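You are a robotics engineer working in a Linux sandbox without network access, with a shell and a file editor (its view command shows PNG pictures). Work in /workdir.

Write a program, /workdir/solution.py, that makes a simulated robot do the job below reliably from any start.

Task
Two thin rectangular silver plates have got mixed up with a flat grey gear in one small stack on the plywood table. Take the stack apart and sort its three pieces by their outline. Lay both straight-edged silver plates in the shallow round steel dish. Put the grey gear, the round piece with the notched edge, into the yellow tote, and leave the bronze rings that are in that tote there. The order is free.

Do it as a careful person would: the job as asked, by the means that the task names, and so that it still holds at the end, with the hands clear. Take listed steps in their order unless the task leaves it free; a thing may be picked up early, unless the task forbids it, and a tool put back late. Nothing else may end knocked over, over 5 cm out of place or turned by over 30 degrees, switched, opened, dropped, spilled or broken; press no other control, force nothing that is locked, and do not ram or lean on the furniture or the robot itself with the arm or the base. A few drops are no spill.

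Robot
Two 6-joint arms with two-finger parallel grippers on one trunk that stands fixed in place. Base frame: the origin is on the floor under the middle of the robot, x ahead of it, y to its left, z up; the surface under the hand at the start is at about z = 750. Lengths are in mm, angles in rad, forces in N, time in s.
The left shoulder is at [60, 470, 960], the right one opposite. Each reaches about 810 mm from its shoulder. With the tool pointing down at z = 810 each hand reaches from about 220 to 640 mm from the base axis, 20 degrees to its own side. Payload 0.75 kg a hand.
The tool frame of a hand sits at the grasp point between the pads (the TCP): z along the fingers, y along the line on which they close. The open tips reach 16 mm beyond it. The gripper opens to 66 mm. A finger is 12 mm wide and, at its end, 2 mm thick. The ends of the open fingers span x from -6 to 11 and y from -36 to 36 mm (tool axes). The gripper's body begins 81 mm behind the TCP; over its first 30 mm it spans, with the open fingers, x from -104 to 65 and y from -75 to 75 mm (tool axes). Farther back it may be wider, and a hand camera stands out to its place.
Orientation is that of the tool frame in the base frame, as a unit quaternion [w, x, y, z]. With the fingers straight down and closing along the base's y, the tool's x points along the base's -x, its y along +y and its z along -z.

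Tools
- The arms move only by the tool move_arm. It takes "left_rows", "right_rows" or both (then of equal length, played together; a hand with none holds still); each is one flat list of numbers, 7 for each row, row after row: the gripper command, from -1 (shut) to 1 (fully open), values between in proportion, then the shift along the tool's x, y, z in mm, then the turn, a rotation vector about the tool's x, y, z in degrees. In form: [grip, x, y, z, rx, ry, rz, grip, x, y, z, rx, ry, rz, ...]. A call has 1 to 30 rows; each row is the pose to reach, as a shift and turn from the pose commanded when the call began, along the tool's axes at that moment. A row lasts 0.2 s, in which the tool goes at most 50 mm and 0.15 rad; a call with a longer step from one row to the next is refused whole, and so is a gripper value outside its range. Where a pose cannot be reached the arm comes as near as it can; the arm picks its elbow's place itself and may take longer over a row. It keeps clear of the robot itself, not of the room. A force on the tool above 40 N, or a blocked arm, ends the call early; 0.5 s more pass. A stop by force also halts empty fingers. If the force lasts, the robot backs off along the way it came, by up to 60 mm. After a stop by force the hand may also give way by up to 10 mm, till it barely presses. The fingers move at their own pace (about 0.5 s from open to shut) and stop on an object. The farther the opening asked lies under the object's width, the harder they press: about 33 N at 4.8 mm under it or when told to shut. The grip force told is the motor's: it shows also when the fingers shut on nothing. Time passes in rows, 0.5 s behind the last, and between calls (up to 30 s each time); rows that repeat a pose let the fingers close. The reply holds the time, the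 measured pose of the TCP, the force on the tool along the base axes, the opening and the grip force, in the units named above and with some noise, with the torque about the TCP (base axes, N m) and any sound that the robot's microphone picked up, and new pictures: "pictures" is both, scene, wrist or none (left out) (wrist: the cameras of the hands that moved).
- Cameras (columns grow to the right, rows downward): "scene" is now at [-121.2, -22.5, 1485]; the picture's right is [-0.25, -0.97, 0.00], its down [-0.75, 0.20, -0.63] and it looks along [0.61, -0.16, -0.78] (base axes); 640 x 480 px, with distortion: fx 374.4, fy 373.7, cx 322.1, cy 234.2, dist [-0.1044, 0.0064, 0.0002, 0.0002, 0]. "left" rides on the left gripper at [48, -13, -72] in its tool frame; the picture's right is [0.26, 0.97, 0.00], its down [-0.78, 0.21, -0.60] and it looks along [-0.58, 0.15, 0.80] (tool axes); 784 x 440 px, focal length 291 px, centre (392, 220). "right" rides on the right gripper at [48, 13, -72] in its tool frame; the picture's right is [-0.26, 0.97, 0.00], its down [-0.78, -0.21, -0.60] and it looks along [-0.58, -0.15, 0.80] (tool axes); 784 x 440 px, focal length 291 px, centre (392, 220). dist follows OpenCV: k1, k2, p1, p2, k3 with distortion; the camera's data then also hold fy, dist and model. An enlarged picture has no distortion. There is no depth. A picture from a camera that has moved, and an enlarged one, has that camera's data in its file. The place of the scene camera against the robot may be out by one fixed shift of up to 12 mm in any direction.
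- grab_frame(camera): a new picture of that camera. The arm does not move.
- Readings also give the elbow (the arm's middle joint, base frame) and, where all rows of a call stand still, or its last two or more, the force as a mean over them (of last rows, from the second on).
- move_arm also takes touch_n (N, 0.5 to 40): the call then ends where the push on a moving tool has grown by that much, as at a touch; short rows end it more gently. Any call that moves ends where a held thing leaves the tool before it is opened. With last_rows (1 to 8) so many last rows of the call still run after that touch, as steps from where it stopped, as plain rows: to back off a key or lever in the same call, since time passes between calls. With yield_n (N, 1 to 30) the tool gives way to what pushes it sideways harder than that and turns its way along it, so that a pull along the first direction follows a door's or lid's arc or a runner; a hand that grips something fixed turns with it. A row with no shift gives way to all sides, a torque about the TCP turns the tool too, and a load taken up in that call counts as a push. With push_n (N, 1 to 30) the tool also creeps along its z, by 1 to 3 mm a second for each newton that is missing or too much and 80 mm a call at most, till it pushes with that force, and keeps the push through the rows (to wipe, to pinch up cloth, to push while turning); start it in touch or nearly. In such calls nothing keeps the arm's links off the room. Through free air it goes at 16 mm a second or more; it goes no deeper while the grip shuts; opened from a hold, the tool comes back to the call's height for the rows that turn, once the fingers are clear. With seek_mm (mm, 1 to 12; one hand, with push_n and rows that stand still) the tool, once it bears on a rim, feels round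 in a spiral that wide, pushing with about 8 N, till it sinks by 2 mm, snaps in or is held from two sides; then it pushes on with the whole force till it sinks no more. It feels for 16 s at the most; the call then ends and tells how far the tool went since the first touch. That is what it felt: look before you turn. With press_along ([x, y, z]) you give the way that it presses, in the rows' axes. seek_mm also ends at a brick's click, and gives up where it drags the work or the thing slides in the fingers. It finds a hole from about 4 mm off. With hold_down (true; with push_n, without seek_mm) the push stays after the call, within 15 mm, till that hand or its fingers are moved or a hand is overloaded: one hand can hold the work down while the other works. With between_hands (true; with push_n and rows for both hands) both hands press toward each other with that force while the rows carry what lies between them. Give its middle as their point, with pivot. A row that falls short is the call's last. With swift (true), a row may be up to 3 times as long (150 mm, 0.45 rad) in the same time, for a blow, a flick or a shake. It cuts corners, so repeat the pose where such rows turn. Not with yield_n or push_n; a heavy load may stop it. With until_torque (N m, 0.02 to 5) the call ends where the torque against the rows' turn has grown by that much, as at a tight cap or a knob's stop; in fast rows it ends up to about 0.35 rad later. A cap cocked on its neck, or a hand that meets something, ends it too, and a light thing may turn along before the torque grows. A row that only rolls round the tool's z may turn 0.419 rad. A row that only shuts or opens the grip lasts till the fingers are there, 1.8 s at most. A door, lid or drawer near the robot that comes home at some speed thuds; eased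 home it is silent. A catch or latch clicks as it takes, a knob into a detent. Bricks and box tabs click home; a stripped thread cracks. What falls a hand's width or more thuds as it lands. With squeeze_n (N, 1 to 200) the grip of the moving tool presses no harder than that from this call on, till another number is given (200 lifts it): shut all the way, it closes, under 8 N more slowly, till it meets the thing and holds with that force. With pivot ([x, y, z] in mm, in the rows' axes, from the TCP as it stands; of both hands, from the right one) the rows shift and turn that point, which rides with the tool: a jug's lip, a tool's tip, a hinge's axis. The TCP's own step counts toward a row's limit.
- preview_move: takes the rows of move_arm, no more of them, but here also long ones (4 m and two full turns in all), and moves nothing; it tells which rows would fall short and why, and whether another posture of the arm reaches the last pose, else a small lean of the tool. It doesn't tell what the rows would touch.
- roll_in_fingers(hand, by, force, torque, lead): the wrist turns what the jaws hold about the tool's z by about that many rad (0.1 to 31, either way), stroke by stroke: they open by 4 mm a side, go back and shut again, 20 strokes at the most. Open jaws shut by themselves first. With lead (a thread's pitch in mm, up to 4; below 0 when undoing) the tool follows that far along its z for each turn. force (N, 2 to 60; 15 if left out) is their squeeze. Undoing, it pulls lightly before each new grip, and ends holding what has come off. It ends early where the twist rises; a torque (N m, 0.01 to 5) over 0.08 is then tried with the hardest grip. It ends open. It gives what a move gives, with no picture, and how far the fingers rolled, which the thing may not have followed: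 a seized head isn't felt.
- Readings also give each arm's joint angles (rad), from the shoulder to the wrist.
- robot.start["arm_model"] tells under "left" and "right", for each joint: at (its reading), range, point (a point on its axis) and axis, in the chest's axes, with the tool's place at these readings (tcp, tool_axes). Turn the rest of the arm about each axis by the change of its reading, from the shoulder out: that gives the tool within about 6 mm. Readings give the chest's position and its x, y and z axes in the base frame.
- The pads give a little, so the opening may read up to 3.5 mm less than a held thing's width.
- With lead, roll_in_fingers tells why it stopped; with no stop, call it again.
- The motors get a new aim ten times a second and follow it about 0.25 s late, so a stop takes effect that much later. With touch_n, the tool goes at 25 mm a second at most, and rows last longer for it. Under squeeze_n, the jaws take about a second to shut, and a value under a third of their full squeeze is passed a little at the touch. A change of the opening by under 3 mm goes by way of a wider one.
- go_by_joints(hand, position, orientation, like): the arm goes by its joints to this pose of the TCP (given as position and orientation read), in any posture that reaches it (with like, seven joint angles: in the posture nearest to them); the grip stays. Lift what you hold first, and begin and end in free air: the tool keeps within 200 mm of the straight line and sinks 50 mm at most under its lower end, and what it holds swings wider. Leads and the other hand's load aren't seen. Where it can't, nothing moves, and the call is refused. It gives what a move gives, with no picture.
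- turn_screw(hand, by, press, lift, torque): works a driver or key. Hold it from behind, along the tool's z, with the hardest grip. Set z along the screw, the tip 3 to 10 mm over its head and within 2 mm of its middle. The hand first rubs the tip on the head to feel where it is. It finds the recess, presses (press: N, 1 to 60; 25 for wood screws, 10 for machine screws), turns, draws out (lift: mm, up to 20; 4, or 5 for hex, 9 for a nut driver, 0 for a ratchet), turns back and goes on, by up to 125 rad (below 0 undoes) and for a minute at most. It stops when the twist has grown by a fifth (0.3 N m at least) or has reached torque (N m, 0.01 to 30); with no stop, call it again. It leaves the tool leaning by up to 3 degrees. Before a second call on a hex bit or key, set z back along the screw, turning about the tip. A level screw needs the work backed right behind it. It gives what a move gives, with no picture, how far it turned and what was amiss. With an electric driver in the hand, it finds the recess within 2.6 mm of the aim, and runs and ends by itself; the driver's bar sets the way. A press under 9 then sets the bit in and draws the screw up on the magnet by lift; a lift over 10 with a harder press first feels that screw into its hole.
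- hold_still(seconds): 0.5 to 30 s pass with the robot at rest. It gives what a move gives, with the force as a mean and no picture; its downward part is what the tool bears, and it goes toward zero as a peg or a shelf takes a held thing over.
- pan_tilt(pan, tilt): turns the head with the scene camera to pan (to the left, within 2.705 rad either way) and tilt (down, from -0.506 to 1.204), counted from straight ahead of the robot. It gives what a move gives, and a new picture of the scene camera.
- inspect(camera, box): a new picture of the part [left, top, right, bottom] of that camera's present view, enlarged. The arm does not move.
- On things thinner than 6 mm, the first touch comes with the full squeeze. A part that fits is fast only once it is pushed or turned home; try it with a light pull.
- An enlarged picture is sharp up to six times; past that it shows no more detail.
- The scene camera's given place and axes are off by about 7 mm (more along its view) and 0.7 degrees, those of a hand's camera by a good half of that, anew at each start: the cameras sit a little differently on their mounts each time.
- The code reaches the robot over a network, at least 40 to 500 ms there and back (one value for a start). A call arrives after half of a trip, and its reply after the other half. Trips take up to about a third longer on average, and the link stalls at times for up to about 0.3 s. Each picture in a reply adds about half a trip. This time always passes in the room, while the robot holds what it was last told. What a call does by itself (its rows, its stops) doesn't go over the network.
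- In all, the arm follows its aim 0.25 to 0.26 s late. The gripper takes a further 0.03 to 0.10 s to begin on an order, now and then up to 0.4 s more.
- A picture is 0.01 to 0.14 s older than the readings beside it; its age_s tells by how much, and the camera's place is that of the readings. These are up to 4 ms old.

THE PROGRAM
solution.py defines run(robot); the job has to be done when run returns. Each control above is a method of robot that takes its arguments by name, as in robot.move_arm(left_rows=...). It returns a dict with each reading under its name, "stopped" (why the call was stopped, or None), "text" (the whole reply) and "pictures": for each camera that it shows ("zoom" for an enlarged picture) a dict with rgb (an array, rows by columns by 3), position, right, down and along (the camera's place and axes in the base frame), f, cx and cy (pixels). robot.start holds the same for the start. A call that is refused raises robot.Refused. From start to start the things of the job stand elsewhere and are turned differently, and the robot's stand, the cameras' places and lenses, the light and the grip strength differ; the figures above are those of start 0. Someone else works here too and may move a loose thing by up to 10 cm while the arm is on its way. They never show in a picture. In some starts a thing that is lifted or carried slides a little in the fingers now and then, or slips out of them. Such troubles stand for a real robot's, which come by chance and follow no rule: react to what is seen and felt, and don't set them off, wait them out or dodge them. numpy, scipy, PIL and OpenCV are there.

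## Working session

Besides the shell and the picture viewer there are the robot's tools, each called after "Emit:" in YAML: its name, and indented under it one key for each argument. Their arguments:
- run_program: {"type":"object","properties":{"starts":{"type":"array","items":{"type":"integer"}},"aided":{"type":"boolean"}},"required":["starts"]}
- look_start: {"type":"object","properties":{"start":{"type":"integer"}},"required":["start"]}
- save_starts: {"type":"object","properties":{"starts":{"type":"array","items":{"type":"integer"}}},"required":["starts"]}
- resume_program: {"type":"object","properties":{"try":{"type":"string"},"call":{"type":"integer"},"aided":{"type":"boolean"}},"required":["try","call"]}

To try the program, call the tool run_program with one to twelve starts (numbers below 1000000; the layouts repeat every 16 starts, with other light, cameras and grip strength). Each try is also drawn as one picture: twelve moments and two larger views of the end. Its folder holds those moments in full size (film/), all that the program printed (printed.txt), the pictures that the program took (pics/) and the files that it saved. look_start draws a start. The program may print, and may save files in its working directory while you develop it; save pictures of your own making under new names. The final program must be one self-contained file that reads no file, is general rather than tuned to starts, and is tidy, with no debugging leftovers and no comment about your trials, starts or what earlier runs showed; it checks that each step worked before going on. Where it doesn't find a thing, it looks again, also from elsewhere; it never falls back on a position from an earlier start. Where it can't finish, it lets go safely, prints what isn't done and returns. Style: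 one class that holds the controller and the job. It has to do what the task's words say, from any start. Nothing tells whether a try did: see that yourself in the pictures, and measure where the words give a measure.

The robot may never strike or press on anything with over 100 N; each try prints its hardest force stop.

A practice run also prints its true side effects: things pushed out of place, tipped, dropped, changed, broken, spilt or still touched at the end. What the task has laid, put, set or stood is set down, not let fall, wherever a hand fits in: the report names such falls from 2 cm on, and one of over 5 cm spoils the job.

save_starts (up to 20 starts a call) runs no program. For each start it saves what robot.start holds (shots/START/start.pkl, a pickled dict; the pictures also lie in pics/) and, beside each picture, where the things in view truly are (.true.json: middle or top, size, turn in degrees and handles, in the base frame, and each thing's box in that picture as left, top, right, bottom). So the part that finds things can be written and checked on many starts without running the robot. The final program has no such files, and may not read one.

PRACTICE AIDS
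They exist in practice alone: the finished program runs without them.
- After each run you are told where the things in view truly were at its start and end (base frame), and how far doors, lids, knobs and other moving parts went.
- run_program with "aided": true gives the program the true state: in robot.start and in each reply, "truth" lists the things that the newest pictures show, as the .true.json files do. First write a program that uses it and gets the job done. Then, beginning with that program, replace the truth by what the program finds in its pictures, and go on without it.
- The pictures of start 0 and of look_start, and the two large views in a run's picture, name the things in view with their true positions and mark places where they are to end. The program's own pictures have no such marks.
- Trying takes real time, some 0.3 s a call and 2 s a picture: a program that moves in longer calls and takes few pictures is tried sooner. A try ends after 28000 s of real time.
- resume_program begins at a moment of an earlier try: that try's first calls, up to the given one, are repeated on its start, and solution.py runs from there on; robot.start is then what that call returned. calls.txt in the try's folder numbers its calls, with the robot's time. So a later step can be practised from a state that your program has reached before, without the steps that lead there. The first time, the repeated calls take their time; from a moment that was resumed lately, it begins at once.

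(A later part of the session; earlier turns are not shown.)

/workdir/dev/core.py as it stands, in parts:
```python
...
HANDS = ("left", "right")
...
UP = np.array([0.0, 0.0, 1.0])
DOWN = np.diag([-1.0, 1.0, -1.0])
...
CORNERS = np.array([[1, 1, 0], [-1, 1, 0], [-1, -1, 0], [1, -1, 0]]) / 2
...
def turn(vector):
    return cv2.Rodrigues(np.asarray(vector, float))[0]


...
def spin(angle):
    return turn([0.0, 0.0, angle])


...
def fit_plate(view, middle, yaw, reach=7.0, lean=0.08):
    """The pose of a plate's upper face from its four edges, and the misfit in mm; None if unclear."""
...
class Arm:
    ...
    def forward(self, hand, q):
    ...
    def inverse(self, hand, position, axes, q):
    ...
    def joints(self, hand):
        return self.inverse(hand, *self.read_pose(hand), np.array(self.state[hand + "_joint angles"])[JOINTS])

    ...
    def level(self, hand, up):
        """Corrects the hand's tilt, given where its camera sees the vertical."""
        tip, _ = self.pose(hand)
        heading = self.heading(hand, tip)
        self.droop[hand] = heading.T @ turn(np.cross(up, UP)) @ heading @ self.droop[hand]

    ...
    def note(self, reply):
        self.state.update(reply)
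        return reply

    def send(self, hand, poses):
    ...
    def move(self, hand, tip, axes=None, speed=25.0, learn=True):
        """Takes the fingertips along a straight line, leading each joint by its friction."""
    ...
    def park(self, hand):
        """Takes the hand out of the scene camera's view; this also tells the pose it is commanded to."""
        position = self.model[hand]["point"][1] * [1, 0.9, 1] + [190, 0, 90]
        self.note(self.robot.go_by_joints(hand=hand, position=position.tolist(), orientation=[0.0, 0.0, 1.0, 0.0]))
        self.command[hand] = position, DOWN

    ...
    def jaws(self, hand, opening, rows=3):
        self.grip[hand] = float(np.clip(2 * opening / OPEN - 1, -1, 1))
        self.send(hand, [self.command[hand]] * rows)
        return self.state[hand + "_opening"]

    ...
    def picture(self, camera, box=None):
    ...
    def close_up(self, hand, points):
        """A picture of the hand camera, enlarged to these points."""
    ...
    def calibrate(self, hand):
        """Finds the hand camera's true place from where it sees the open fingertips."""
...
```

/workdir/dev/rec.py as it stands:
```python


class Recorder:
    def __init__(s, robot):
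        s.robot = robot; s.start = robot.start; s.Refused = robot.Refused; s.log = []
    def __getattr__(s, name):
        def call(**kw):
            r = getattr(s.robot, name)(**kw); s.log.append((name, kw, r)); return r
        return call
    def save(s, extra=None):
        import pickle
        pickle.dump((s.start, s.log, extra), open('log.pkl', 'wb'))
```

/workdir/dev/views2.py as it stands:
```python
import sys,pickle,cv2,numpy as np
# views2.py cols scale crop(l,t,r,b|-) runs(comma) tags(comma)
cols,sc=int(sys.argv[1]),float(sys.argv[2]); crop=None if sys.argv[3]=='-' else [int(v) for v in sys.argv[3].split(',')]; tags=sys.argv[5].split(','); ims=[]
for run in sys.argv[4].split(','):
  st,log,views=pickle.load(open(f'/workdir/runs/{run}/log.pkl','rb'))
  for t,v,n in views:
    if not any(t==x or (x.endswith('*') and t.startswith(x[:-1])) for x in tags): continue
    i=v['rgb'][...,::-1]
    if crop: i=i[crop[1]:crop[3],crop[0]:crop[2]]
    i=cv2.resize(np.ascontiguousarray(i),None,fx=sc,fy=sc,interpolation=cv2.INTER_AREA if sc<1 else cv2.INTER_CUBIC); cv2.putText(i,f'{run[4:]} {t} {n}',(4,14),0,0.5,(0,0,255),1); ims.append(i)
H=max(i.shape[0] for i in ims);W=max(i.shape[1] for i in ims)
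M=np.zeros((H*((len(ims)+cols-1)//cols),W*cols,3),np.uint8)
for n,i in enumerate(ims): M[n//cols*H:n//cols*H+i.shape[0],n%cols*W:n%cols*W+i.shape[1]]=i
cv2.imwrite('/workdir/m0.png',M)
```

Emit:
resume_program:
  try: "007_start5"
  call: 20
  aided: true

```text
start 5: the program ran to its end; ended at 47 s after 25 calls; force stops 0; side effects: none; picture: runs/008_start5/film.png
truly, at the start (base frame, mm): lot plate middle [290.0, 50.0, 769.0], turned 0.0 degrees; steel parts dish middle [460.0, 137.0, 771.0], turned -105.0 degrees; spur gear middle [290.0, 50.0, 761.0], turned 0.0 degrees; odd parts tote middle [566.0, -89.0, 775.0], turned -54.0 degrees; lot plate middle [290.0, 50.0, 752.0], turned 0.0 degrees; bronze bush middle [502.0, -100.0, 760.0], turned -34.0 degrees; bronze bush middle [542.0, -150.0, 760.0], turned -67.0 degrees; bronze bush middle [545.0, -61.0, 760.0], turned -77.0 degrees; bronze bush middle [587.0, -118.0, 760.0], turned -60.0 degrees; coil bobbin middle [550.0, 280.0, 768.0], turned 0.0 degrees; bronze bush middle [594.0, -31.0, 760.0], turned -30.0 degrees; bronze bush middle [628.0, -81.0, 760.0], turned -69.0 degrees
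truly, at the end (base frame, mm): lot plate middle [288.0, 53.0, 769.0], turned 0.0 degrees; steel parts dish middle [460.0, 137.0, 771.0], turned -105.0 degrees; spur gear middle [291.0, 44.0, 761.0], turned 0.0 degrees; odd parts tote middle [566.0, -89.0, 775.0], turned -54.0 degrees; lot plate middle [291.0, 49.0, 752.0], turned 0.0 degrees; bronze bush middle [502.0, -100.0, 760.0], turned -34.0 degrees; bronze bush middle [545.0, -61.0, 760.0], turned -77.0 degrees; bronze bush middle [594.0, -31.0, 760.0], turned -30.0 degrees; bronze bush middle [542.0, -150.0, 760.0], turned -67.0 degrees; bronze bush middle [587.0, -118.0, 760.0], turned -60.0 degrees; coil bobbin middle [550.0, 280.0, 768.0], turned 0.0 degrees; bronze bush middle [628.0, -81.0, 760.0], turned -69.0 degrees
before [([290.0, 49.0, 769.0], 0, 0.0), ([290.0, 49.0, 761.0], 0, 0.0), ([290.0, 50.0, 752.0], 0, 0.0)]
29.2 [301.9, 54.4, 781.9] 34.9 25.4 [-8.1, 13.1, 9.9] None
shut [([291.0, 46.0, 769.0], 0, 0.0), ([291.0, 44.0, 761.0], 0, 0.0), ([291.0, 49.0, 752.0], 0, 0.0)]
30.8 [301.6, 55.4, 782.0] 34.9 26.0 [-8.0, 14.2, 2.0] None
up0 [([291.0, 46.0, 770.0], 0, 0.0), ([291.0, 44.0, 761.0], 0, 0.0), ([291.0, 49.0, 752.0], 0, 0.0)]
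32.4 [300.8, 56.4, 782.1] 34.9 25.8 [-4.1, 9.1, 0.5] None
up1 [([290.0, 48.0, 770.0], 1, 0.0), ([291.0, 44.0, 761.0], 0, 0.0), ([291.0, 49.0, 752.0], 0, 0.0)]
34.0 [300.1, 57.9, 782.5] 34.9 25.8 [-3.0, 5.7, -3.1] None
up2 [([289.0, 50.0, 770.0], 1, 0.0), ([291.0, 44.0, 761.0], 0, 0.0), ([291.0, 49.0, 752.0], 0, 0.0)]
35.5 [299.4, 59.4, 783.2] 34.9 25.8 [-4.4, 6.4, -4.9] None
up3 [([288.0, 51.0, 771.0], 2, 0.0), ([291.0, 44.0, 761.0], 0, 0.0), ([291.0, 49.0, 752.0], 0, 0.0)]
37.1 [298.7, 60.9, 784.1] 34.9 25.7 [-1.6, 1.3, -8.9] None
up4 [([288.0, 53.0, 772.0], 2, 0.0), ([291.0, 44.0, 761.0], 0, 0.0), ([291.0, 49.0, 752.0], 0, 0.0)]
38.6 [298.5, 61.2, 788.0] 34.9 25.9 [-0.6, 0.3, -8.7] None
up5 [([287.0, 53.0, 776.0], 2, 0.0), ([291.0, 44.0, 761.0], 0, 0.0), ([291.0, 49.0, 752.0], 0, 0.0)]
40.2 [298.4, 61.4, 793.1] 34.9 26.1 [0.2, 0.1, -8.6] None
up6 [([288.0, 53.0, 781.0], 2, 0.0), ([291.0, 44.0, 761.0], 0, 0.0), ([291.0, 49.0, 752.0], 0, 0.0)]
41.7 [298.7, 60.8, 797.8] 34.9 25.6 [-0.9, 2.8, -8.2] None
up7 [([287.0, 53.0, 770.0], 4, 0.0), ([291.0, 44.0, 761.0], 0, 0.0), ([291.0, 49.0, 752.0], 0, 0.0)]
43.0 [299.0, 59.9, 800.8] 0.0 20.1 [-3.8, 6.0, -0.7] stopped in row 1 (left hand): the held thing left the tool; the commanded pose is now the measured one
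up8 [([288.0, 53.0, 769.0], 0, 0.0), ([291.0, 44.0, 761.0], 0, 0.0), ([291.0, 49.0, 752.0], 0, 0.0)]
44.6 [297.9, 61.3, 800.9] 0.0 20.4 [-4.1, 9.9, -2.4] None
up9 [([288.0, 53.0, 769.0], 0, 0.0), ([291.0, 44.0, 761.0], 0, 0.0), ([291.0, 49.0, 752.0], 0, 0.0)]
46.1 [297.4, 62.3, 802.5] 0.0 20.5 [-3.9, 8.0, -4.0] None
up10 [([288.0, 53.0, 769.0], 0, 0.0), ([291.0, 44.0, 761.0], 0, 0.0), ([291.0, 49.0, 752.0], 0, 0.0)]
```

```bash
cd /workdir && cat >> dev/rec.py <<'E'


class Replay(Recorder):
    """Feeds the first n logged replies of an earlier try to the program, then goes on with the real robot."""
    def __init__(s, robot, run, n):
        import pickle
        s.robot = robot; s.Refused = robot.Refused; s.log = []
        s.start, old, _ = pickle.load(open(f'/workdir/runs/{run}/log.pkl', 'rb')); s.old = old[:n]
    def __getattr__(s, name):
        def call(**kw):
            if len(s.log) < len(s.old):
                e = s.old[len(s.log)]; assert e[0] == name, (len(s.log), e[0], name); r = e[2]
            else: r = getattr(s.robot, name)(**kw)
            s.log.append((name, kw, r)); return r
        return call
E
cat > dev/exp2.py <<'E'
def run(robot):
    np.set_printoptions(precision=1,suppress=True,linewidth=200)
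    robot=Recorder(robot); x=Arm(robot); views=[]; h='left'
    T=robot.start['truth']; T=T['things'] if isinstance(T,dict) else T
    def keep(tag,v): views.append((tag,{k:v[k] for k in('rgb','f','centre','eye','axes','tip','tool') if k in v},len(robot.log))); return v
    def go(p,R=None,**kw):
        e=x.move(h,p,R,**kw); print(' go',h,x.state['time'],np.array(p),'err',e,'F',x.state[h+'_contact_force'],x.state[h+'_opening']); return e
    def look(tag):
        keep(tag,x.picture(h,[270,60,510,250])); t=robot.log[-1][2]['truth']; t=t['things'] if isinstance(t,dict) else t
        print(tag,[(q['centre'],q['tilt'],q['yaw']) for q in t if q['name'] in('lot plate','spur gear')])
    try:
        for k in HANDS: x.park(k)
        c=np.array([t for t in T if t['name']=='spur gear'][0]['centre']); c[2]=772; yaw=0; R=DOWN
        go(c+[0,0,100],R,speed=35); go(c+[0,0,70],R); print(x.calibrate(h))
        for k,above in enumerate((35,12,None)):
            v=x.close_up(h,c+CORNERS*(100 if k else 120)); y=fit_plate(v,c,yaw,reach=12 if k==0 else 4)[0]
            up=turn([y[4],y[5],0])@UP; x.level(h,up); c=v['tip']+turn(np.cross(up,UP))@(y[:3]-v['tip']); yaw=y[3]; R=spin(yaw)@DOWN
            if k==1: x.jaws(h,50)
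            if above: go(c+spin(yaw)@[-24,0,above],R,speed=8)
        g=c+spin(yaw)@[-24,0,0]
        go(g-[0,0,9],R,speed=5); look('down'); print(x.jaws(h,0,6)); look('shut')
        for z in (0,8,16,24,40,60):
            go(g+[0,0,z],R,speed=5); look('up')
        for z in (30,-8): go(g+[0,0,z],R,speed=5); look('dn')
    except Interrupted as e:
        print('INTERRUPTED',e); look('slip')
    x.jaws(h,66); go(c+[0,0,50],DOWN); go(c+[0,0,30],DOWN)
    q=x.joints(h); aim=x.inverse(h,*x.command[h],q)
    for j,steps in ((2,[4]*7+[-4]*14+[4]*9),(4,[4]*5+[-4]*10+[4]*8),(1,[-8]*8+[8]*9),(0,[2]*4+[-2]*8+[2]*4)):
        print('joint',j)
        for d in steps:
            aim[j]+=d/1000; x.send(h,[x.forward(h,aim)[:2]]*2); qq=x.joints(h); print(d,'dq',((qq-q)*1000).round(1),'e',((qq-aim)*1000).round(1)); q=qq
    for i in range(4):
        x.note(robot.hold_still(seconds=2)); qq=x.joints(h); print('hold dq',((qq-q)*1000).round(1),'e',((qq-aim)*1000).round(1)); q=qq
    robot.save(views)
E
cat dev/core.py dev/rec.py dev/exp2.py > solution.py
```

```text
(no output)
```

Emit:
run_program:
  starts: [5,11]
  aided: true

```text
start 5: the program ran to its end; ended at 164 s after 124 calls; force stops 0; side effects: none; picture: runs/009_start5/film.png
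truly, at the start (base frame, mm): lot plate middle [290.0, 50.0, 769.0], turned 0.0 degrees; steel parts dish middle [460.0, 137.0, 771.0], turned -105.0 degrees; spur gear middle [290.0, 50.0, 761.0], turned 0.0 degrees; odd parts tote middle [566.0, -89.0, 775.0], turned -54.0 degrees; lot plate middle [290.0, 50.0, 752.0], turned 0.0 degrees; bronze bush middle [502.0, -100.0, 760.0], turned -34.0 degrees; bronze bush middle [542.0, -150.0, 760.0], turned -67.0 degrees; bronze bush middle [545.0, -61.0, 760.0], turned -77.0 degrees; bronze bush middle [587.0, -118.0, 760.0], turned -60.0 degrees; coil bobbin middle [550.0, 280.0, 768.0], turned 0.0 degrees; bronze bush middle [594.0, -31.0, 760.0], turned -30.0 degrees; bronze bush middle [628.0, -81.0, 760.0], turned -69.0 degrees
truly, at the end (base frame, mm): lot plate middle [289.0, 50.0, 769.0], turned 1.0 degrees; steel parts dish middle [460.0, 137.0, 771.0], turned -105.0 degrees; spur gear middle [291.0, 51.0, 761.0], turned -1.0 degrees; odd parts tote middle [566.0, -89.0, 775.0], turned -54.0 degrees; lot plate middle [290.0, 50.0, 752.0], turned 0.0 degrees; bronze bush middle [502.0, -100.0, 760.0], turned -34.0 degrees; bronze bush middle [545.0, -61.0, 760.0], turned -77.0 degrees; bronze bush middle [594.0, -31.0, 760.0], turned -30.0 degrees; bronze bush middle [542.0, -150.0, 760.0], turned -67.0 degrees; coil bobbin middle [550.0, 280.0, 768.0], turned 0.0 degrees; bronze bush middle [587.0, -118.0, 760.0], turned -60.0 degrees; bronze bush middle [628.0, -81.0, 760.0], turned -69.0 degrees
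   0.9  0.2] e [ 0.  40.4  3.9 -2.   3.6  5.2]
-8 dq [-0.  -5.1 -0.1  3.4 -0.  -1.8] e [ 0.  43.3  3.7  1.3  3.6  3.4]
-8 dq [-0.4 -8.9  0.9 -1.6 -2.1 -3.7] e [-0.4 42.5  4.6 -0.2  1.5 -0.3]
-8 dq [-1.1 -7.3 -0.7  4.5  1.  -3.4] e [-1.5 43.2  3.9  4.3  2.6 -3.7]
-8 dq [ -0.  -10.1   1.4  -2.3  -3.9   1. ] e [-1.5 41.   5.3  2.  -1.3 -2.7]
-8 dq [-0.6 -5.3 -2.5  0.1  7.8 -2.9] e [-2.1 43.7  2.7  2.   6.5 -5.5]
8 dq [ 0.5 -1.3  1.9 -0.6 -7.7  0.9] e [-1.6 34.4  4.6  1.4 -1.2 -4.6]
8 dq [-0.1  0.7 -2.1  0.9  4.1  1.4] e [-1.7 27.1  2.5  2.3  2.9 -3.2]
8 dq [ 0.1 -1.6  2.6 -0.9 -3.7  0.6] e [-1.5 17.5  5.1  1.4 -0.8 -2.6]
8 dq [ 0.4  0.5 -0.6 -0.9 -2.6  0.8] e [-1.1 10.   4.5  0.6 -3.4 -1.7]
8 dq [-0.3  4.5 -0.3 -0.5  4.8  1.9] e [-1.5  6.5  4.2  0.1  1.4  0.2]
8 dq [-0.   3.4  1.4 -0.1 -4.8  0.2] e [-1.5  1.9  5.6  0.  -3.4  0.3]
8 dq [ 0.2 10.5  1.4 -1.7 -1.2  1.3] e [-1.3  4.4  7.  -1.7 -4.7  1.6]
8 dq [ 0.4  9.5 -0.4  0.3  2.7  0.4] e [-0.8  5.9  6.5 -1.4 -2.   2. ]
8 dq [ 0.3 12.3 -1.7 -0.8  2.8  0.8] e [-0.5 10.2  4.8 -2.2  0.8  2.8]
joint 0
2 dq [ 0.2 -0.8  1.5  0.  -0.7  0.2] e [-2.4  9.4  6.3 -2.2  0.1  3. ]
2 dq [ 4.6  1.3 -1.9 -0.9  2.4  1. ] e [ 0.2 10.7  4.4 -3.1  2.6  4. ]
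2 dq [ 1.  -1.6  1.9  2.2 -3.9 -2. ] e [-0.8  9.1  6.4 -0.9 -1.3  1.9]
2 dq [ 1.4  0.3  0.3  0.1 -0.5  1.4] e [-1.4  9.4  6.7 -0.8 -1.8  3.3]
-2 dq [ 0.5  1.3 -2.3 -1.1  2.8 -1. ] e [ 1.2 10.7  4.4 -1.9  1.   2.4]
-2 dq [-0.1  0.6 -0.7 -0.   0.1 -0.1] e [ 3.1 11.2  3.7 -1.9  1.1  2.3]
-2 dq [-0.2  0.1 -0.3 -0.   0.1 -0.2] e [ 4.9 11.4  3.4 -1.9  1.2  2.1]
-2 dq [-1.8  0.6 -0.7 -0.1  0.1  0.2] e [ 5.1 12.   2.7 -2.   1.3  2.3]
-2 dq [-3.   0.2  0.7 -1.1 -3.6 -0.4] e [ 4.1 12.2  3.4 -3.1 -2.3  1.9]
-2 dq [-2.9  0.3  0.1 -0.2 -0.5 -0.8] e [ 3.2 12.5  3.5 -3.2 -2.9  1.1]
-2 dq [-1.  -0.4  1.1 -0.  -0.7  1. ] e [ 4.2 12.1  4.6 -3.2 -3.6  2.1]
-2 dq [-3.5  0.2  0.5  1.9  0.3 -0.5] e [ 2.7 12.3  5.1 -1.4 -3.3  1.7]
2 dq [ 0.2  0.9 -0.8 -1.1  1.7  0.7] e [ 0.9 13.2  4.3 -2.5 -1.7  2.4]
2 dq [ 0.1 -0.2  0.8 -0.  -0.6  0.1] e [-1.  13.   5.  -2.5 -2.2  2.5]
2 dq [ 1.1  0.2 -0.3  0.   0.1 -0.9] e [-2.  13.2  4.7 -2.5 -2.1  1.6]
2 dq [ 1.4  0.7 -0.9  0.1  0.3  1.4] e [-2.6 13.9  3.8 -2.3 -1.8  2.9]
hold dq [ 0.4  0.4 -0.7  0.   0.3  0.4] e [-2.2 14.2  3.1 -2.3 -1.5  3.3]
hold dq [ 1.1 -0.2  0.4 -2.  -1.2  0.2] e [-1.  14.   3.6 -4.3 -2.7  3.5]
hold dq [ 0.3  0.1 -0.2  0.   0.1  0.3] e [-0.8 14.1  3.4 -4.3 -2.6  3.7]
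hold dq [ 0.5  0.1  0.1  0.  -0.3  0.5] e [-0.3 14.2  3.5 -4.2 -2.8  4.2]

start 11: the program ran to its end; ended at 139 s after 124 calls; force stops 0; side effects: none; picture: runs/009_start11/film.png
truly, at the start (base frame, mm): lot plate middle [290.0, 0.0, 769.0], turned 0.0 degrees; steel parts dish middle [393.0, 171.0, 771.0], turned 58.0 degrees; spur gear middle [290.0, 0.0, 761.0], turned 0.0 degrees; odd parts tote middle [402.0, -192.0, 775.0], turned 98.0 degrees; lot plate middle [290.0, 0.0, 752.0], turned 0.0 degrees; bronze bush middle [344.0, -169.0, 760.0], turned 83.0 degrees; bronze bush middle [398.0, -157.0, 760.0], turned 92.0 degrees; bronze bush middle [349.0, -230.0, 760.0], turned 121.0 degrees; bronze bush middle [452.0, -150.0, 760.0], turned 84.0 degrees; bronze bush middle [407.0, -226.0, 760.0], turned 75.0 degrees; bronze bush middle [463.0, -213.0, 760.0], turned 118.0 degrees; coil bobbin middle [550.0, 230.0, 768.0], turned 0.0 degrees
truly, at the end (base frame, mm): lot plate middle [294.0, 1.0, 769.0], turned -1.0 degrees; steel parts dish middle [393.0, 171.0, 771.0], turned 58.0 degrees; spur gear middle [290.0, 0.0, 761.0], turned 0.0 degrees; odd parts tote middle [402.0, -192.0, 775.0], turned 98.0 degrees; lot plate middle [290.0, 0.0, 752.0], turned 0.0 degrees; bronze bush middle [344.0, -169.0, 760.0], turned 83.0 degrees; bronze bush middle [398.0, -157.0, 760.0], turned 92.0 degrees; bronze bush middle [452.0, -150.0, 760.0], turned 84.0 degrees; bronze bush middle [349.0, -230.0, 760.0], turned 121.0 degrees; bronze bush middle [407.0, -226.0, 760.0], turned 75.0 degrees; bronze bush middle [463.0, -213.0, 760.0], turned 118.0 degrees; coil bobbin middle [550.0, 230.0, 768.0], turned 0.0 degrees
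9  1.1 -3.3] e [-0.4 42.3  1.9  1.5  5.1 -2.1]
-8 dq [ 0.2 -0.7  0.1  0.1 -3.9  0.1] e [-0.2 49.7  2.   1.6  1.2 -2. ]
-8 dq [ 0.1 -3.8 -0.4 -0.   4.2  0.2] e [-0.2 53.9  1.6  1.5  5.4 -1.8]
-8 dq [ 0.1 -9.4  0.7  1.1 -2.  -0.3] e [-0.1 52.4  2.3  2.6  3.4 -2.2]
-8 dq [  0.2 -12.5   1.   -1.8  -2.9   1. ] e [ 0.2 48.   3.3  0.8  0.6 -1.1]
-8 dq [ 0.1 -2.7 -0.3 -0.   3.   0.1] e [ 0.2 53.2  3.   0.8  3.6 -1. ]
8 dq [-0.2 -0.9 -0.8  0.1 -2.7 -0.2] e [ 0.1 44.4  2.2  0.8  0.8 -1.2]
8 dq [-0.  -0.9  3.2 -1.9 -3.2  0.7] e [ 0.1 35.4  5.4 -1.1 -2.4 -0.4]
8 dq [-0.7 -0.1  0.3  2.9  3.5 -1.8] e [-0.6 27.3  5.7  1.8  1.1 -2.3]
8 dq [ 0.  -0.2 -0.1  0.   0.2  0. ] e [-0.6 19.1  5.6  1.8  1.4 -2.3]
8 dq [ 0.2  0.9 -1.  -0.   0.1  0.2] e [-0.4 12.   4.6  1.8  1.4 -2.1]
8 dq [ 1.4  2.7  0.7 -1.  -1.6  1.8] e [ 0.9  6.7  5.3  0.8 -0.2 -0.3]
8 dq [-1.3  9.9  1.   1.9 -1.  -2.1] e [-0.3  8.6  6.3  2.7 -1.2 -2.5]
8 dq [ 0.5 -0.6  6.2  0.  -5.6  0.4] e [ 0.2  0.  12.5  2.7 -6.8 -2.1]
8 dq [-0.3 10.9  0.2 -0.1  2.3 -0.3] e [-0.2  3.  12.7  2.6 -4.5 -2.4]
joint 0
2 dq [ 0.3  1.1 -1.7 -1.   2.4  0.7] e [-1.9  4.  11.   1.6 -2.2 -1.7]
2 dq [-0.3  1.4 -0.9 -0.  -0.5 -0.3] e [-4.2  5.4 10.2  1.6 -2.7 -2. ]
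2 dq [ 3.4 -0.9  1.5  0.1 -0.6  3.4] e [-2.7  4.5 11.6  1.7 -3.3  1.4]
2 dq [ 2.9  1.4 -1.6 -2.   3.7 -2.3] e [-1.9  5.9 10.  -0.4  0.5 -0.8]
-2 dq [ 0.1  0.   1.   0.  -1.1  0.1] e [ 0.2  5.9 11.1 -0.3 -0.6 -0.8]
-2 dq [-0.4  0.  -0.   2.9 -0.9 -1.7] e [ 1.8  6.  11.1  2.6 -1.5 -2.4]
-2 dq [-3.4  0.6 -0.5 -0.1 -0.1 -3.3] e [ 0.4  6.6 10.6  2.5 -1.6 -5.8]
-2 dq [-0.5  0.8 -0.7  1.  -1.8  3. ] e [ 1.9  7.3  9.8  3.6 -3.4 -2.8]
-2 dq [-0.4 -0.4  1.6 -0.  -1.1 -0.4] e [ 3.5  6.9 11.4  3.6 -4.5 -3.2]
-2 dq [-1.7  2.4 -4.3 -1.   3.6  2.7] e [ 3.7  9.3  7.1  2.6 -0.9 -0.5]
-2 dq [-2.3 -1.6  3.5 -0.  -1.9 -0.3] e [ 3.5  7.7 10.6  2.5 -2.8 -0.7]
-2 dq [-2.2  1.  -0.8 -0.  -0.2 -0.2] e [ 3.3  8.7  9.9  2.5 -3.  -1. ]
2 dq [-0.2 -0.4  1.2  0.  -0.8 -0.2] e [ 1.1  8.3 11.1  2.5 -3.7 -1.2]
2 dq [-0.1  0.   0.7  0.  -0.7 -0.1] e [-1.   8.3 11.8  2.5 -4.4 -1.3]
2 dq [ 1.  -0.1  1.   0.  -0.9 -1.1] e [-2.1  8.1 12.8  2.5 -5.3 -2.3]
2 dq [ 1.9  0.9 -1.   0.   0.1  1.9] e [-2.2  9.  11.8  2.6 -5.2 -0.4]
hold dq [ 0.4  0.7 -1.4  0.   0.7  0.4] e [-1.7  9.8 10.4  2.6 -4.6  0. ]
hold dq [ 0.3  0.3 -0.2  0.  -0.1  0.3] e [-1.5 10.1 10.1  2.6 -4.7  0.3]
hold dq [ 0.4 -0.1  0.6 -0.  -0.5 -1.7] e [-1.1 10.  10.8  2.6 -5.1 -1.4]
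hold dq [ 0.2  0.   0.4  0.  -0.4  0.2] e [-0.9 10.  11.1  2.6 -5.5 -1.2]
```

```bash
cd /workdir && cat runs/009_start5/printed.txt; head -50 runs/009_start11/printed.txt
```

```text
      way [ 1  1 -1 -1  1  1] e [-3.  6. 17.  1. -9. -3.]
 go left 8.1 [290.  50. 872.] err [ 1.2 -1.1  0.4] F [-8.1, 16.4, -1.2] 65.8
      way [ 0  1  1  1 -1 -1] e [-3.  2.  1. -4.  4.  1.]
 go left 10.3 [290.  50. 842.] err [-0.3 -0.5  0.9] F [2.7, -2.5, 5.0] 65.8
(array([-5.4, -2.6,  3.4]), np.float64(0.881631867107115))
      way [ 1  1  1 -1 -1  1] e [-4.  8. -6.  4.  8. -6.]
 go left 13.8 [271.   59.7 803.9] err [ 0.7 -0.7 -0.8] F [1.3, -3.0, 5.4] 65.8
      way [-1  1  1  1 -1 -1] e [ 2.  1.  4.  0. -3. -2.]
 go left 17.8 [272.9  60.1 780.7] err [-0.7 -0.3  0.5] F [0.9, -3.8, 6.1] 50.1
      way [-1  1 -1 -1 -1  1] e [ 1.  8. 10.  7.  5. -5.]
 go left 20.6 [273.4  60.1 759.9] err [ 1.2 -1.4  0. ] F [-7.0, 12.0, 5.0] 50.1
down [([290.0, 50.0, 769.0], 0, 0.0), ([290.0, 50.0, 761.0], 0, 0.0), ([290.0, 50.0, 752.0], 0, 0.0)]
35.2
shut [([291.0, 49.0, 770.0], 0, 1.0), ([291.0, 49.0, 761.0], 0, 1.0), ([290.0, 50.0, 752.0], 0, 0.0)]
      way [ 1 -1  1  1  1 -1] e [-3. 45. -0.  3. -4. -0.]
 go left 25.8 [273.4  60.1 768.9] err [-1.5  0.8  0.4] F [8.5, -15.5, -8.0] 35.2
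up [([287.0, 52.0, 779.0], 0, 1.0), ([291.0, 51.0, 761.0], 0, -1.0), ([290.0, 50.0, 752.0], 0, 0.0)]
      way [ 0 -1 -1 -1  1 -1] e [-1. 45. 13.  2. -4.  1.]
 go left 28.0 [273.4  60.1 776.9] err [-0.4  0.2  0.1] F [-1.0, 1.9, -8.9] 35.2
up [([289.0, 51.0, 787.0], 0, 0.0), ([291.0, 51.0, 761.0], 0, -1.0), ([290.0, 50.0, 752.0], 0, 0.0)]
      way [-1 -1 -1  1  1 -1] e [ 4. 43. 14. -4. -5.  1.]
 go left 30.2 [273.4  60.1 784.9] err [ 0.1 -0.4  0.8] F [-0.9, 0.2, -9.0] 35.2
up [([289.0, 50.0, 796.0], 0, 0.0), ([291.0, 51.0, 761.0], 0, -1.0), ([290.0, 50.0, 752.0], 0, 0.0)]
      way [-1 -1 -1  1  1 -1] e [ 2. 45. 14. -2. -8. -0.]
 go left 32.4 [273.4  60.1 792.9] err [ 0.5 -0.1 -0.6] F [-1.6, 1.3, -9.3] 35.2
up [([290.0, 51.0, 802.0], 0, 0.0), ([291.0, 51.0, 761.0], 0, -1.0), ([290.0, 50.0, 752.0], 0, 0.0)]
      way [ 0 -1 -1  1  1 -1] e [ 2. 41. 17. -4. -9.  4.]
 go left 35.0 [273.4  60.1 808.9] err [0.8 0.6 0.8] F [-0.8, 1.0, -9.7] 35.2
up [([290.0, 52.0, 820.0], 0, 1.0), ([291.0, 51.0, 761.0], 0, -1.0), ([290.0, 50.0, 752.0], 0, 0.0)]
      way [ 0 -1 -1  1  1 -1] e [ 1. 45. 13. -3. -3.  5.]
 go left 37.6 [273.4  60.1 828.9] err [ 0.8  0.6 -0.4] F [-0.6, 0.4, -8.2] 35.2
up [([290.0, 52.0, 839.0], 0, 1.0), ([291.0, 51.0, 761.0], 0, -1.0), ([290.0, 50.0, 752.0], 0, 0.0)]
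      way [ 0  1  1  1 -1 -1] e [ 0.  6. -3.  2.  8. -1.]
 go left 41.0 [273.4  60.1 798.9] err [ 0.7 -0.2  0.4] F [1.0, -3.1, 4.8] 35.2
dn [([289.0, 51.0, 809.0], 0, 0.0), ([291.0, 51.0, 761.0], 0, -1.0), ([290.0, 50.0, 752.0], 0, 0.0)]
      way [ 1  1  1 -1 -1  1] e [-3.  5. -2.  2.  4. -1.]
 go left 44.3 [273.4  60.1 760.9] err [-0.  -0.8  0.1] F [3.0, -3.7, 4.9] 35.2
dn [([289.0, 50.0, 771.0], 0, 1.0), ([291.0, 51.0, 761.0], 0, -1.0), ([290.0, 50.0, 752.0], 0, 0.0)]
      way [-1 -1 -1  1  1 -1] e [ 4. 42. 17.  1. -4. 10.]
 go left 49.1 [297.3  60.5 818.9] err [-1.2  0.9 -0.1] F [-1.9, 2.0, -8.7] 66.2
      way [-1  1  1  0 -1 -1] e [ 3.  6. -7.  3. 12.  5.]
 go left 51.1 [297.3  60.5 798.9] err [ 0.3 -0.3  0.9] F [1.5, -2.9, 6.1] 66.2
joint 2
4 dq [ 0.5  0.7  9.3 -2.3 -6.5  1.9] e [ 3.1  6.9 -1.4  0.8  5.9  6.7]
4 dq [ 0.3  0.   8.6 -1.2 -6.9  1.1] e [ 3.4  7.   3.2 -0.5 -1.   7.9]
4 dq [ -3.9  -0.3   3.3   4.7  -3.  -14.2] e [-0.5  6.6  2.5  4.2 -4.  -6.3]
4 dq [ 0.2  1.3 -2.1 -0.4  9.7  0.4] e [-0.2  7.9 -3.5  3.8  5.7 -6. ]
4 dq [ 0.1 -0.6  4.4 -1.2 -2.   0.8] e [-0.1  7.3 -3.2  2.6  3.7 -5.2]
4 dq [-0.3  1.  11.9 -1.6 -6.6  0.8] e [-0.4  8.3  4.7  1.  -2.9 -4.4]
4 dq [-0.3 -0.7  1.4 -0.5  8.2 -0.1] e [-0.7  7.5  2.1  0.5  5.3 -4.6]
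-4 dq [ 0.2  0.2  0.3 -0.9 -3.2  0.7] e [-0.5  7.7  6.5 -0.4  2.1 -3.9]
-4 dq [ 0.3  0.1 -0.2  0.   0.1  0.3] e [-0.3  7.8 10.3 -0.3  2.2 -3.6]
-4 dq [-0.1  1.3 -4.1  1.2  1.1 -0.7] e [-0.4  9.1 10.2  0.8  3.3 -4.4]
-4 dq [-0.   0.  -5.   0.3  0.5 -0.2] e [-0.4  9.1  9.2  1.1  3.8 -4.6]
-4 dq [-1.1 -0.2 -6.9  1.2  5.2 -1.9] e [-1.5  8.9  6.3  2.3  9.  -6.5]
-4 dq [ 0.4  0.1  0.   0.3 -4.6  2.3] e [-1.   9.  10.3  2.6  4.5 -4.1]
-4 dq [ 0.4  1.3 -6.9  0.3  1.2  0.2] e [-0.6 10.3  7.4  3.   5.6 -4. ]
-4 dq [-0.5  0.2 -0.9  1.3 -5.5 -1.2] e [-1.2 10.5 10.5  4.3  0.2 -5.2]
-4 dq [ 0.7 -0.3 -5.4 -1.6  0.3  3.5] e [-0.4 10.2  9.1  2.7  0.5 -1.7]
-4 dq [-0.3  0.4 -7.1  1.2  4.9 -3. ] e [-0.8 10.6  6.   3.9  5.4 -4.7]
-4 dq [ 0.7  0.2 -3.9 -1.7 -1.7  1.5] e [-0.  10.8  6.1  2.2  3.7 -3.2]
-4 dq [-0.7  2.2 -8.8  1.2  4.8 -1.4] e [-0.7 12.9  1.3  3.4  8.6 -4.6]
-4 dq [ 0.6  0.  -0.5  0.3 -4.   0.5] e [-0.1 12.9  4.8  3.6  4.6 -4.1]
-4 dq [-0.7  0.9 -2.5  2.2 -1.9 -1.8] e [-0.8 13.8  6.3  5.9  2.7 -5.9]
4 dq [-0.3  0.4 -1.1  0.   0.7 -0.3] e [-1.1 14.2  1.2  5.9  3.4 -6.2]
4 dq [ 0.3 -0.4  2.  -4.  -3.5  2.4] e [-0.8 13.8 -0.8  1.9 -0.1 -3.8]
4 dq [ 0.5  0.3  0.2 -1.1  1.2  1. ] e [-0.3 14.1 -4.6  0.7  1.1 -2.8]
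4 dq [-0.6 -1.  12.1 -1.5 -4.9  2.4] e [-0.9 13.1  3.5 -0.8 -3.7 -0.5]
4 dq [-0.3  0.6 -0.4  2.8  3.4 -3.8] e [-1.2 13.7 -0.8  2.1 -0.3 -4.3]
4 dq [ 1.4  0.4  5.6 -3.4 -0.8  3.2] e [ 0.1 14.1  0.8 -1.3 -1.1 -1.1]
4 dq [-1.7  0.5  3.8  0.8 -1.6  0. ] e [-1.5 14.6  0.6 -0.5 -2.7 -1.1]
4 dq [ 1.1 -1.   1.5  0.1 -0.5  3. ] e [-0.5 13.6 -1.9 -0.4 -3.2  2. ]
4 dq [-0.4  1.1  7.7  1.4  1.1 -1. ] e [-0.9 14.7  1.8  1.  -2.   1. ]
joint 4
4 dq [ 0.7 -0.5  1.1 -5.3  3.6  3.4] e [-0.1 14.2  2.9 -4.3 -2.4  4.3]
4 dq [-1.2  0.   0.1  4.9  4.6 -1.8] e [-1.4 14.2  3.   0.5 -1.8  2.6]
4 dq [ 0.1 -0.2  0.8 -0.  -0.6  0.1] e [-1.3 14.   3.8  0.5 -6.4  2.7]
4 dq [-0.1 -0.5  1.8 -0.  -1.3 -0.1] e [ -1.4  13.5   5.6   0.5 -11.7   2.6]
4 dq [ 0.   1.8 -2.3  2.7  8.7  0.5] e [-1.4 15.3  3.2  3.2 -7.   3.1]
-4 dq [ 0.5  0.2  0.1 -1.1  1.4  1. ] e [-0.9 15.5  3.4  2.2 -1.5  4.1]
-4 dq [ 0.1 -0.   0.1 -0.1 -0.1 -3.9] e [-0.9 15.5  3.4  2.   2.4  0.2]
-4 dq [ 0.1  0.2 -0.5  0.   0.2  0.1] e [-0.8 15.7  3.   2.   6.6  0.3]
-4 dq [-0.4 -0.5  0.6  1.3 -6.3 -1. ] e [-1.2 15.2  3.6  3.3  4.3 -0.6]
-4 dq [-0.1  0.6 -0.7 -0.   0.1 -0.1] e [-1.2 15.8  2.9  3.3  8.4 -0.7]
-4 dq [  0.8  -0.8   1.9  -4.6 -10.3   3.3] e [-0.5 15.1  4.8 -1.3  2.1  2.6]
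-4 dq [0. 0. 0. 0. 0. 0.] e [-0.5 15.1  4.8 -1.3  6.1  2.6]
-4 dq [ 0.4  0.3 -0.7  0.2 -4.   0.3] e [-0.1 15.3  4.1 -1.1  6.1  2.9]
-4 dq [-0.  -0.4  1.3  1.3 -7.1 -0.6] e [-0.1 15.   5.4  0.2  3.   2.3]
-4 dq [ 0.   0.5 -1.3  0.   0.8 -0. ] e [-0.1 15.4  4.1  0.3  7.8  2.3]
4 dq [ 0.   0.5 -1.3  0.   0.8 -0. ] e [-0.  15.9  2.8  0.3  4.6  2.3]
4 dq [-0.1  0.6 -0.7 -0.   0.1 -0.1] e [-0.1 16.5  2.1  0.3  0.7  2.2]
4 dq [-0.   0.7  0.2 -0.  -0.9  0. ] e [-0.1 17.2  2.3  0.3 -4.2  2.2]
4 dq [-0.6 -0.6  1.7 -2.3  2.4  0.6] e [-0.7 16.6  4.  -2.  -5.8  2.8]
4 dq [ 0.1  0.9 -1.6  2.5 13.4 -1.3] e [-0.6 17.5  2.4  0.5  3.5  1.5]
4 dq [-0.3 -0.1  0.2  0.  -0.1  1.7] e [-0.9 17.4  2.6  0.5 -0.6  3.1]
4 dq [ 0.1 -0.2  0.8 -0.  -0.6  0.1] e [-0.8 17.2  3.4  0.5 -5.1  3.2]
4 dq [-0.6 -0.3  0.9 -1.5  5.6 -2. ] e [-1.4 16.9  4.3 -0.9 -3.5  1.3]
joint 1
-8 dq [ 0.8  0.3 -0.6 -0.1  4.9  2.8] e [-0.6 25.1  3.6 -1.   1.4  4.1]
-8 dq [ 0.4 -0.8  1.3 -1.1  1.3  1. ] e [-0.2 32.3  4.9 -2.1  2.7  5. ]
-8 dq [ 0.2  0.1 -1.   0.   0.9  0.2] e [ 0.  40.4  3.9 -2.   3.6  5.2]
-8 dq [-0.  -5.1 -0.1  3.4 -0.  -1.8] e [ 0.  43.3  3.7  1.3  3.6  3.4]
-8 dq [-0.4 -8.9  0.9 -1.6 -2.1 -3.7] e [-0.4 42.5  4.6 -0.2  1.5 -0.3]
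-8 dq [-1.1 -7.3 -0.7  4.5  1.  -3.4] e [-1.5 43.2  3.9  4.3  2.6 -3.7]
-8 dq [ -0.  -10.1   1.4  -2.3  -3.9   1. ] e [-1.5 41.   5.3  2.  -1.3 -2.7]
-8 dq [-0.6 -5.3 -2.5  0.1  7.8 -2.9] e [-2.1 43.7  2.7  2.   6.5 -5.5]
8 dq [ 0.5 -1.3  1.9 -0.6 -7.7  0.9] e [-1.6 34.4  4.6  1.4 -1.2 -4.6]
8 dq [-0.1  0.7 -2.1  0.9  4.1  1.4] e [-1.7 27.1  2.5  2.3  2.9 -3.2]
8 dq [ 0.1 -1.6  2.6 -0.9 -3.7  0.6] e [-1.5 17.5  5.1  1.4 -0.8 -2.6]
8 dq [ 0.4  0.5 -0.6 -0.9 -2.6  0.8] e [-1.1 10.   4.5  0.6 -3.4 -1.7]
8 dq [-0.3  4.5 -0.3 -0.5  4.8  1.9] e [-1.5  6.5  4.2  0.1  1.4  0.2]
8 dq [-0.   3.4  1.4 -0.1 -4.8  0.2] e [-1.5  1.9  5.6  0.  -3.4  0.3]
8 dq [ 0.2 10.5  1.4 -1.7 -1.2  1.3] e [-1.3  4.4  7.  -1.7 -4.7  1.6]
8 dq [ 0.4  9.5 -0.4  0.3  2.7  0.4] e [-0.8  5.9  6.5 -1.4 -2.   2. ]
8 dq [ 0.3 12.3 -1.7 -0.8  2.8  0.8] e [-0.5 10.2  4.8 -2.2  0.8  2.8]
joint 0
2 dq [ 0.2 -0.8  1.5  0.  -0.7  0.2] e [-2.4  9.4  6.3 -2.2  0.1  3. ]
2 dq [ 4.6  1.3 -1.9 -0.9  2.4  1. ] e [ 0.2 10.7  4.4 -3.1  2.6  4. ]
2 dq [ 1.  -1.6  1.9  2.2 -3.9 -2. ] e [-0.8  9.1  6.4 -0.9 -1.3  1.9]
2 dq [ 1.4  0.3  0.3  0.1 -0.5  1.4] e [-1.4  9.4  6.7 -0.8 -1.8  3.3]
-2 dq [ 0.5  1.3 -2.3 -1.1  2.8 -1. ] e [ 1.2 10.7  4.4 -1.9  1.   2.4]
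-2 dq [-0.1  0.6 -0.7 -0.   0.1 -0.1] e [ 3.1 11.2  3.7 -1.9  1.1  2.3]
-2 dq [-0.2  0.1 -0.3 -0.   0.1 -0.2] e [ 4.9 11.4  3.4 -1.9  1.2  2.1]
-2 dq [-1.8  0.6 -0.7 -0.1  0.1  0.2] e [ 5.1 12.   2.7 -2.   1.3  2.3]
-2 dq [-3.   0.2  0.7 -1.1 -3.6 -0.4] e [ 4.1 12.2  3.4 -3.1 -2.3  1.9]
-2 dq [-2.9  0.3  0.1 -0.2 -0.5 -0.8] e [ 3.2 12.5  3.5 -3.2 -2.9  1.1]
-2 dq [-1.  -0.4  1.1 -0.  -0.7  1. ] e [ 4.2 12.1  4.6 -3.2 -3.6  2.1]
-2 dq [-3.5  0.2  0.5  1.9  0.3 -0.5] e [ 2.7 12.3  5.1 -1.4 -3.3  1.7]
2 dq [ 0.2  0.9 -0.8 -1.1  1.7  0.7] e [ 0.9 13.2  4.3 -2.5 -1.7  2.4]
2 dq [ 0.1 -0.2  0.8 -0.  -0.6  0.1] e [-1.  13.   5.  -2.5 -2.2  2.5]
2 dq [ 1.1  0.2 -0.3  0.   0.1 -0.9] e [-2.  13.2  4.7 -2.5 -2.1  1.6]
2 dq [ 1.4  0.7 -0.9  0.1  0.3  1.4] e [-2.6 13.9  3.8 -2.3 -1.8  2.9]
hold dq [ 0.4  0.4 -0.7  0.   0.3  0.4] e [-2.2 14.2  3.1 -2.3 -1.5  3.3]
hold dq [ 1.1 -0.2  0.4 -2.  -1.2  0.2] e [-1.  14.   3.6 -4.3 -2.7  3.5]
hold dq [ 0.3  0.1 -0.2  0.   0.1  0.3] e [-0.8 14.1  3.4 -4.3 -2.6  3.7]
hold dq [ 0.5  0.1  0.1  0.  -0.3  0.5] e [-0.3 14.2  3.5 -4.2 -2.8  4.2]
      way [ 1  1 -1 -1  1  1] e [ -2.   5.  17.   2. -10.  -2.]
 go left 8.2 [290.   0. 872.] err [ 0.3 -1.7  0.7] F [-8.5, 20.6, -1.6] 65.8
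      way [-1  1  1  1 -1 -1] e [ 4. 10. -9. -7. 12.  3.]
 go left 10.2 [290.   0. 842.] err [ 0.4 -0.9 -0.3] F [1.9, -4.2, 4.7] 65.8
(array([-1.5, -3.5, -1.8]), np.float64(0.4707033948887046))
      way [ 1 -1  1  1 -1 -1] e [ 0. 46. -1. -4.  1.  9.]
 go left 13.4 [266.9   6.3 806.8] err [-1.2 -0.6 -1.3] F [9.8, -19.5, -5.0] 65.8
      way [ 1  1 -1 -1 -1  1] e [-3.  3. 17.  7. -0. -6.]
 go left 17.1 [267.2   2.4 782.7] err [ 1.7 -1.6  3. ] F [-6.7, 15.6, 4.7] 50.1
      way [ 0  1  1  1 -1 -1] e [-1.  7. -1.  2.  3.  2.]
 go left 19.4 [268.2   2.7 762.5] err [-3.   0.4 -1.8] F [1.6, -3.2, 5.8] 50.1
down [([290.0, 0.0, 769.0], 0, 0.0), ([290.0, 0.0, 761.0], 0, 0.0), ([290.0, 0.0, 752.0], 0, 0.0)]
34.8
shut [([290.0, 1.0, 769.0], 0, -1.0), ([290.0, 0.0, 761.0], 0, 0.0), ([290.0, 0.0, 752.0], 0, 0.0)]
      way [-1 -1 -1 -1  1  1] e [ 1. 51. 10.  5. -2. -4.]
 go left 23.8 [268.2   2.7 771.5] err [ 1.5  0.6 -0.6] F [-1.9, 1.4, -9.3] 34.8
up [([295.0, 1.0, 780.0], 0, -1.0), ([290.0, 0.0, 761.0], 0, 0.0), ([290.0, 0.0, 752.0], 0, 0.0)]
      way [ 1 -1  1  1  1 -1] e [-2. 53. -3. -3.  0.  5.]
 go left 25.5 [268.2   2.7 779.5] err [-1.   1.9 -2.3] F [6.7, -13.2, -8.6] 34.8
up [([293.0, 2.0, 786.0], 1, -1.0), ([290.0, 0.0, 761.0], 0, 0.0), ([290.0, 0.0, 752.0], 0, 0.0)]
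      way [ 0 -1 -1  1  1 -1] e [-2. 49. 11. -0. -4. -2.]
 go left 27.4 [268.2   2.7 787.5] err [ 0.3 -1.6  1.7] F [1.8, 0.0, -8.7] 34.8
up [([294.0, -1.0, 798.0], 1, -1.0), ([290.0, 0.0, 761.0], 0, 0.0), ([290.0, 0.0, 752.0], 0, 0.0)]
      way [ 0 -1 -1  0  1  1] e [-2. 47. 14.  1. -7. -4.]
 go left 29.1 [268.2   2.7 795.5] err [-0.3 -0.7  0.9] F [2.4, -0.8, -8.3] 34.8
up [([293.0, -1.0, 805.0], 1, -1.0), ([290.0, 0.0, 761.0], 0, 0.0), ([290.0, 0.0, 752.0], 0, 0.0)]
      way [ 0 -1 -1 -1  1  0] e [ -2.  48.  17.   7. -11.  -3.]
 go left 31.2 [268.2   2.7 811.5] err [-1.1  0.3 -1.5] F [0.1, -0.2, -8.3] 34.8
up [([293.0, 1.0, 819.0], 1, -1.0), ([290.0, 0.0, 761.0], 0, 0.0), ([290.0, 0.0, 752.0], 0, 0.0)]
      way [-1 -1 -1 -1  1 -1] e [ 0. 48. 13.  7. -6. -0.]
 go left 33.5 [268.2   2.7 831.5] err [ 0.7 -0.   0.9] F [-0.8, 1.4, -7.9] 34.8
up [([295.0, 1.0, 842.0], 0, -1.0), ([290.0, 0.0, 761.0], 0, 0.0), ([290.0, 0.0, 752.0], 0, 0.0)]
      way [ 1  1  1  0 -1 -1] e [-1.  6. -1. -0.  4.  2.]
 go left 36.7 [268.2   2.7 801.5] err [ 0.4  0.8 -0.1] F [1.9, -2.9, 4.5] 34.8
dn [([294.0, 1.0, 810.0], 1, -1.0), ([290.0, 0.0, 761.0], 0, 0.0), ([290.0, 0.0, 752.0], 0, 0.0)]
      way [-1  1  1  1 -1 -1] e [ 2.  5. -0. -6.  6.  1.]
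 go left 39.6 [268.2   2.7 763.5] err [0.2 0.8 0.6] F [1.4, -4.0, 5.1] 34.8
dn [([294.0, 1.0, 773.0], 1, -1.0), ([290.0, 0.0, 761.0], 0, 0.0), ([290.0, 0.0, 752.0], 0, 0.0)]
      way [-1 -1 -1  0  1  1] e [  2.  43.  24.  -0. -13.  -5.]
 go left 43.4 [292.1   0.4 821.5] err [-1.1  0.5 -0.3] F [-1.3, 0.4, -8.7] 65.9
      way [ 0  1  1 -1 -1 -1] e [1. 3. 4. 4. 7. 3.]
 go left 45.1 [292.1   0.4 801.5] err [-0.2  1.5 -0.3] F [-0.5, 2.3, 5.3] 65.9
joint 2
4 dq [ 0.5  1.2  3.5 -1.9 -5.7  3.2] e [2.  4.7 3.6 1.8 1.7 6.2]
4 dq [ 0.1  6.6  3.9 -0.1  2.9  0. ] e [ 2.1 11.3  3.5  1.8  4.6  6.2]
4 dq [-0.8  0.7  4.8  1.  -7.3 -1.3] e [ 1.3 12.   4.3  2.8 -2.7  4.9]
4 dq [ 1.  -0.7  3.5 -4.9 -2.9  1.1] e [ 2.3 11.3  3.9 -2.1 -5.6  6. ]
4 dq [-1.1  1.3  4.3  2.9  2.5 -2.4] e [ 1.2 12.6  4.1  0.8 -3.   3.6]
4 dq [ 0.6  0.2  2.1 -1.  -0.6  1. ] e [ 1.8 12.8  2.3 -0.2 -3.7  4.6]
4 dq [ 0.2 -0.2  2.   1.   1.  -0.3] e [ 2.  12.6  0.2  0.8 -2.7  4.4]
```

```bash
cd /workdir && python dev/views2.py 3 0.75 - 008_start5,009_start5 before,shut,up3,up5,up6,up7,down
```

```text
(no output)
```

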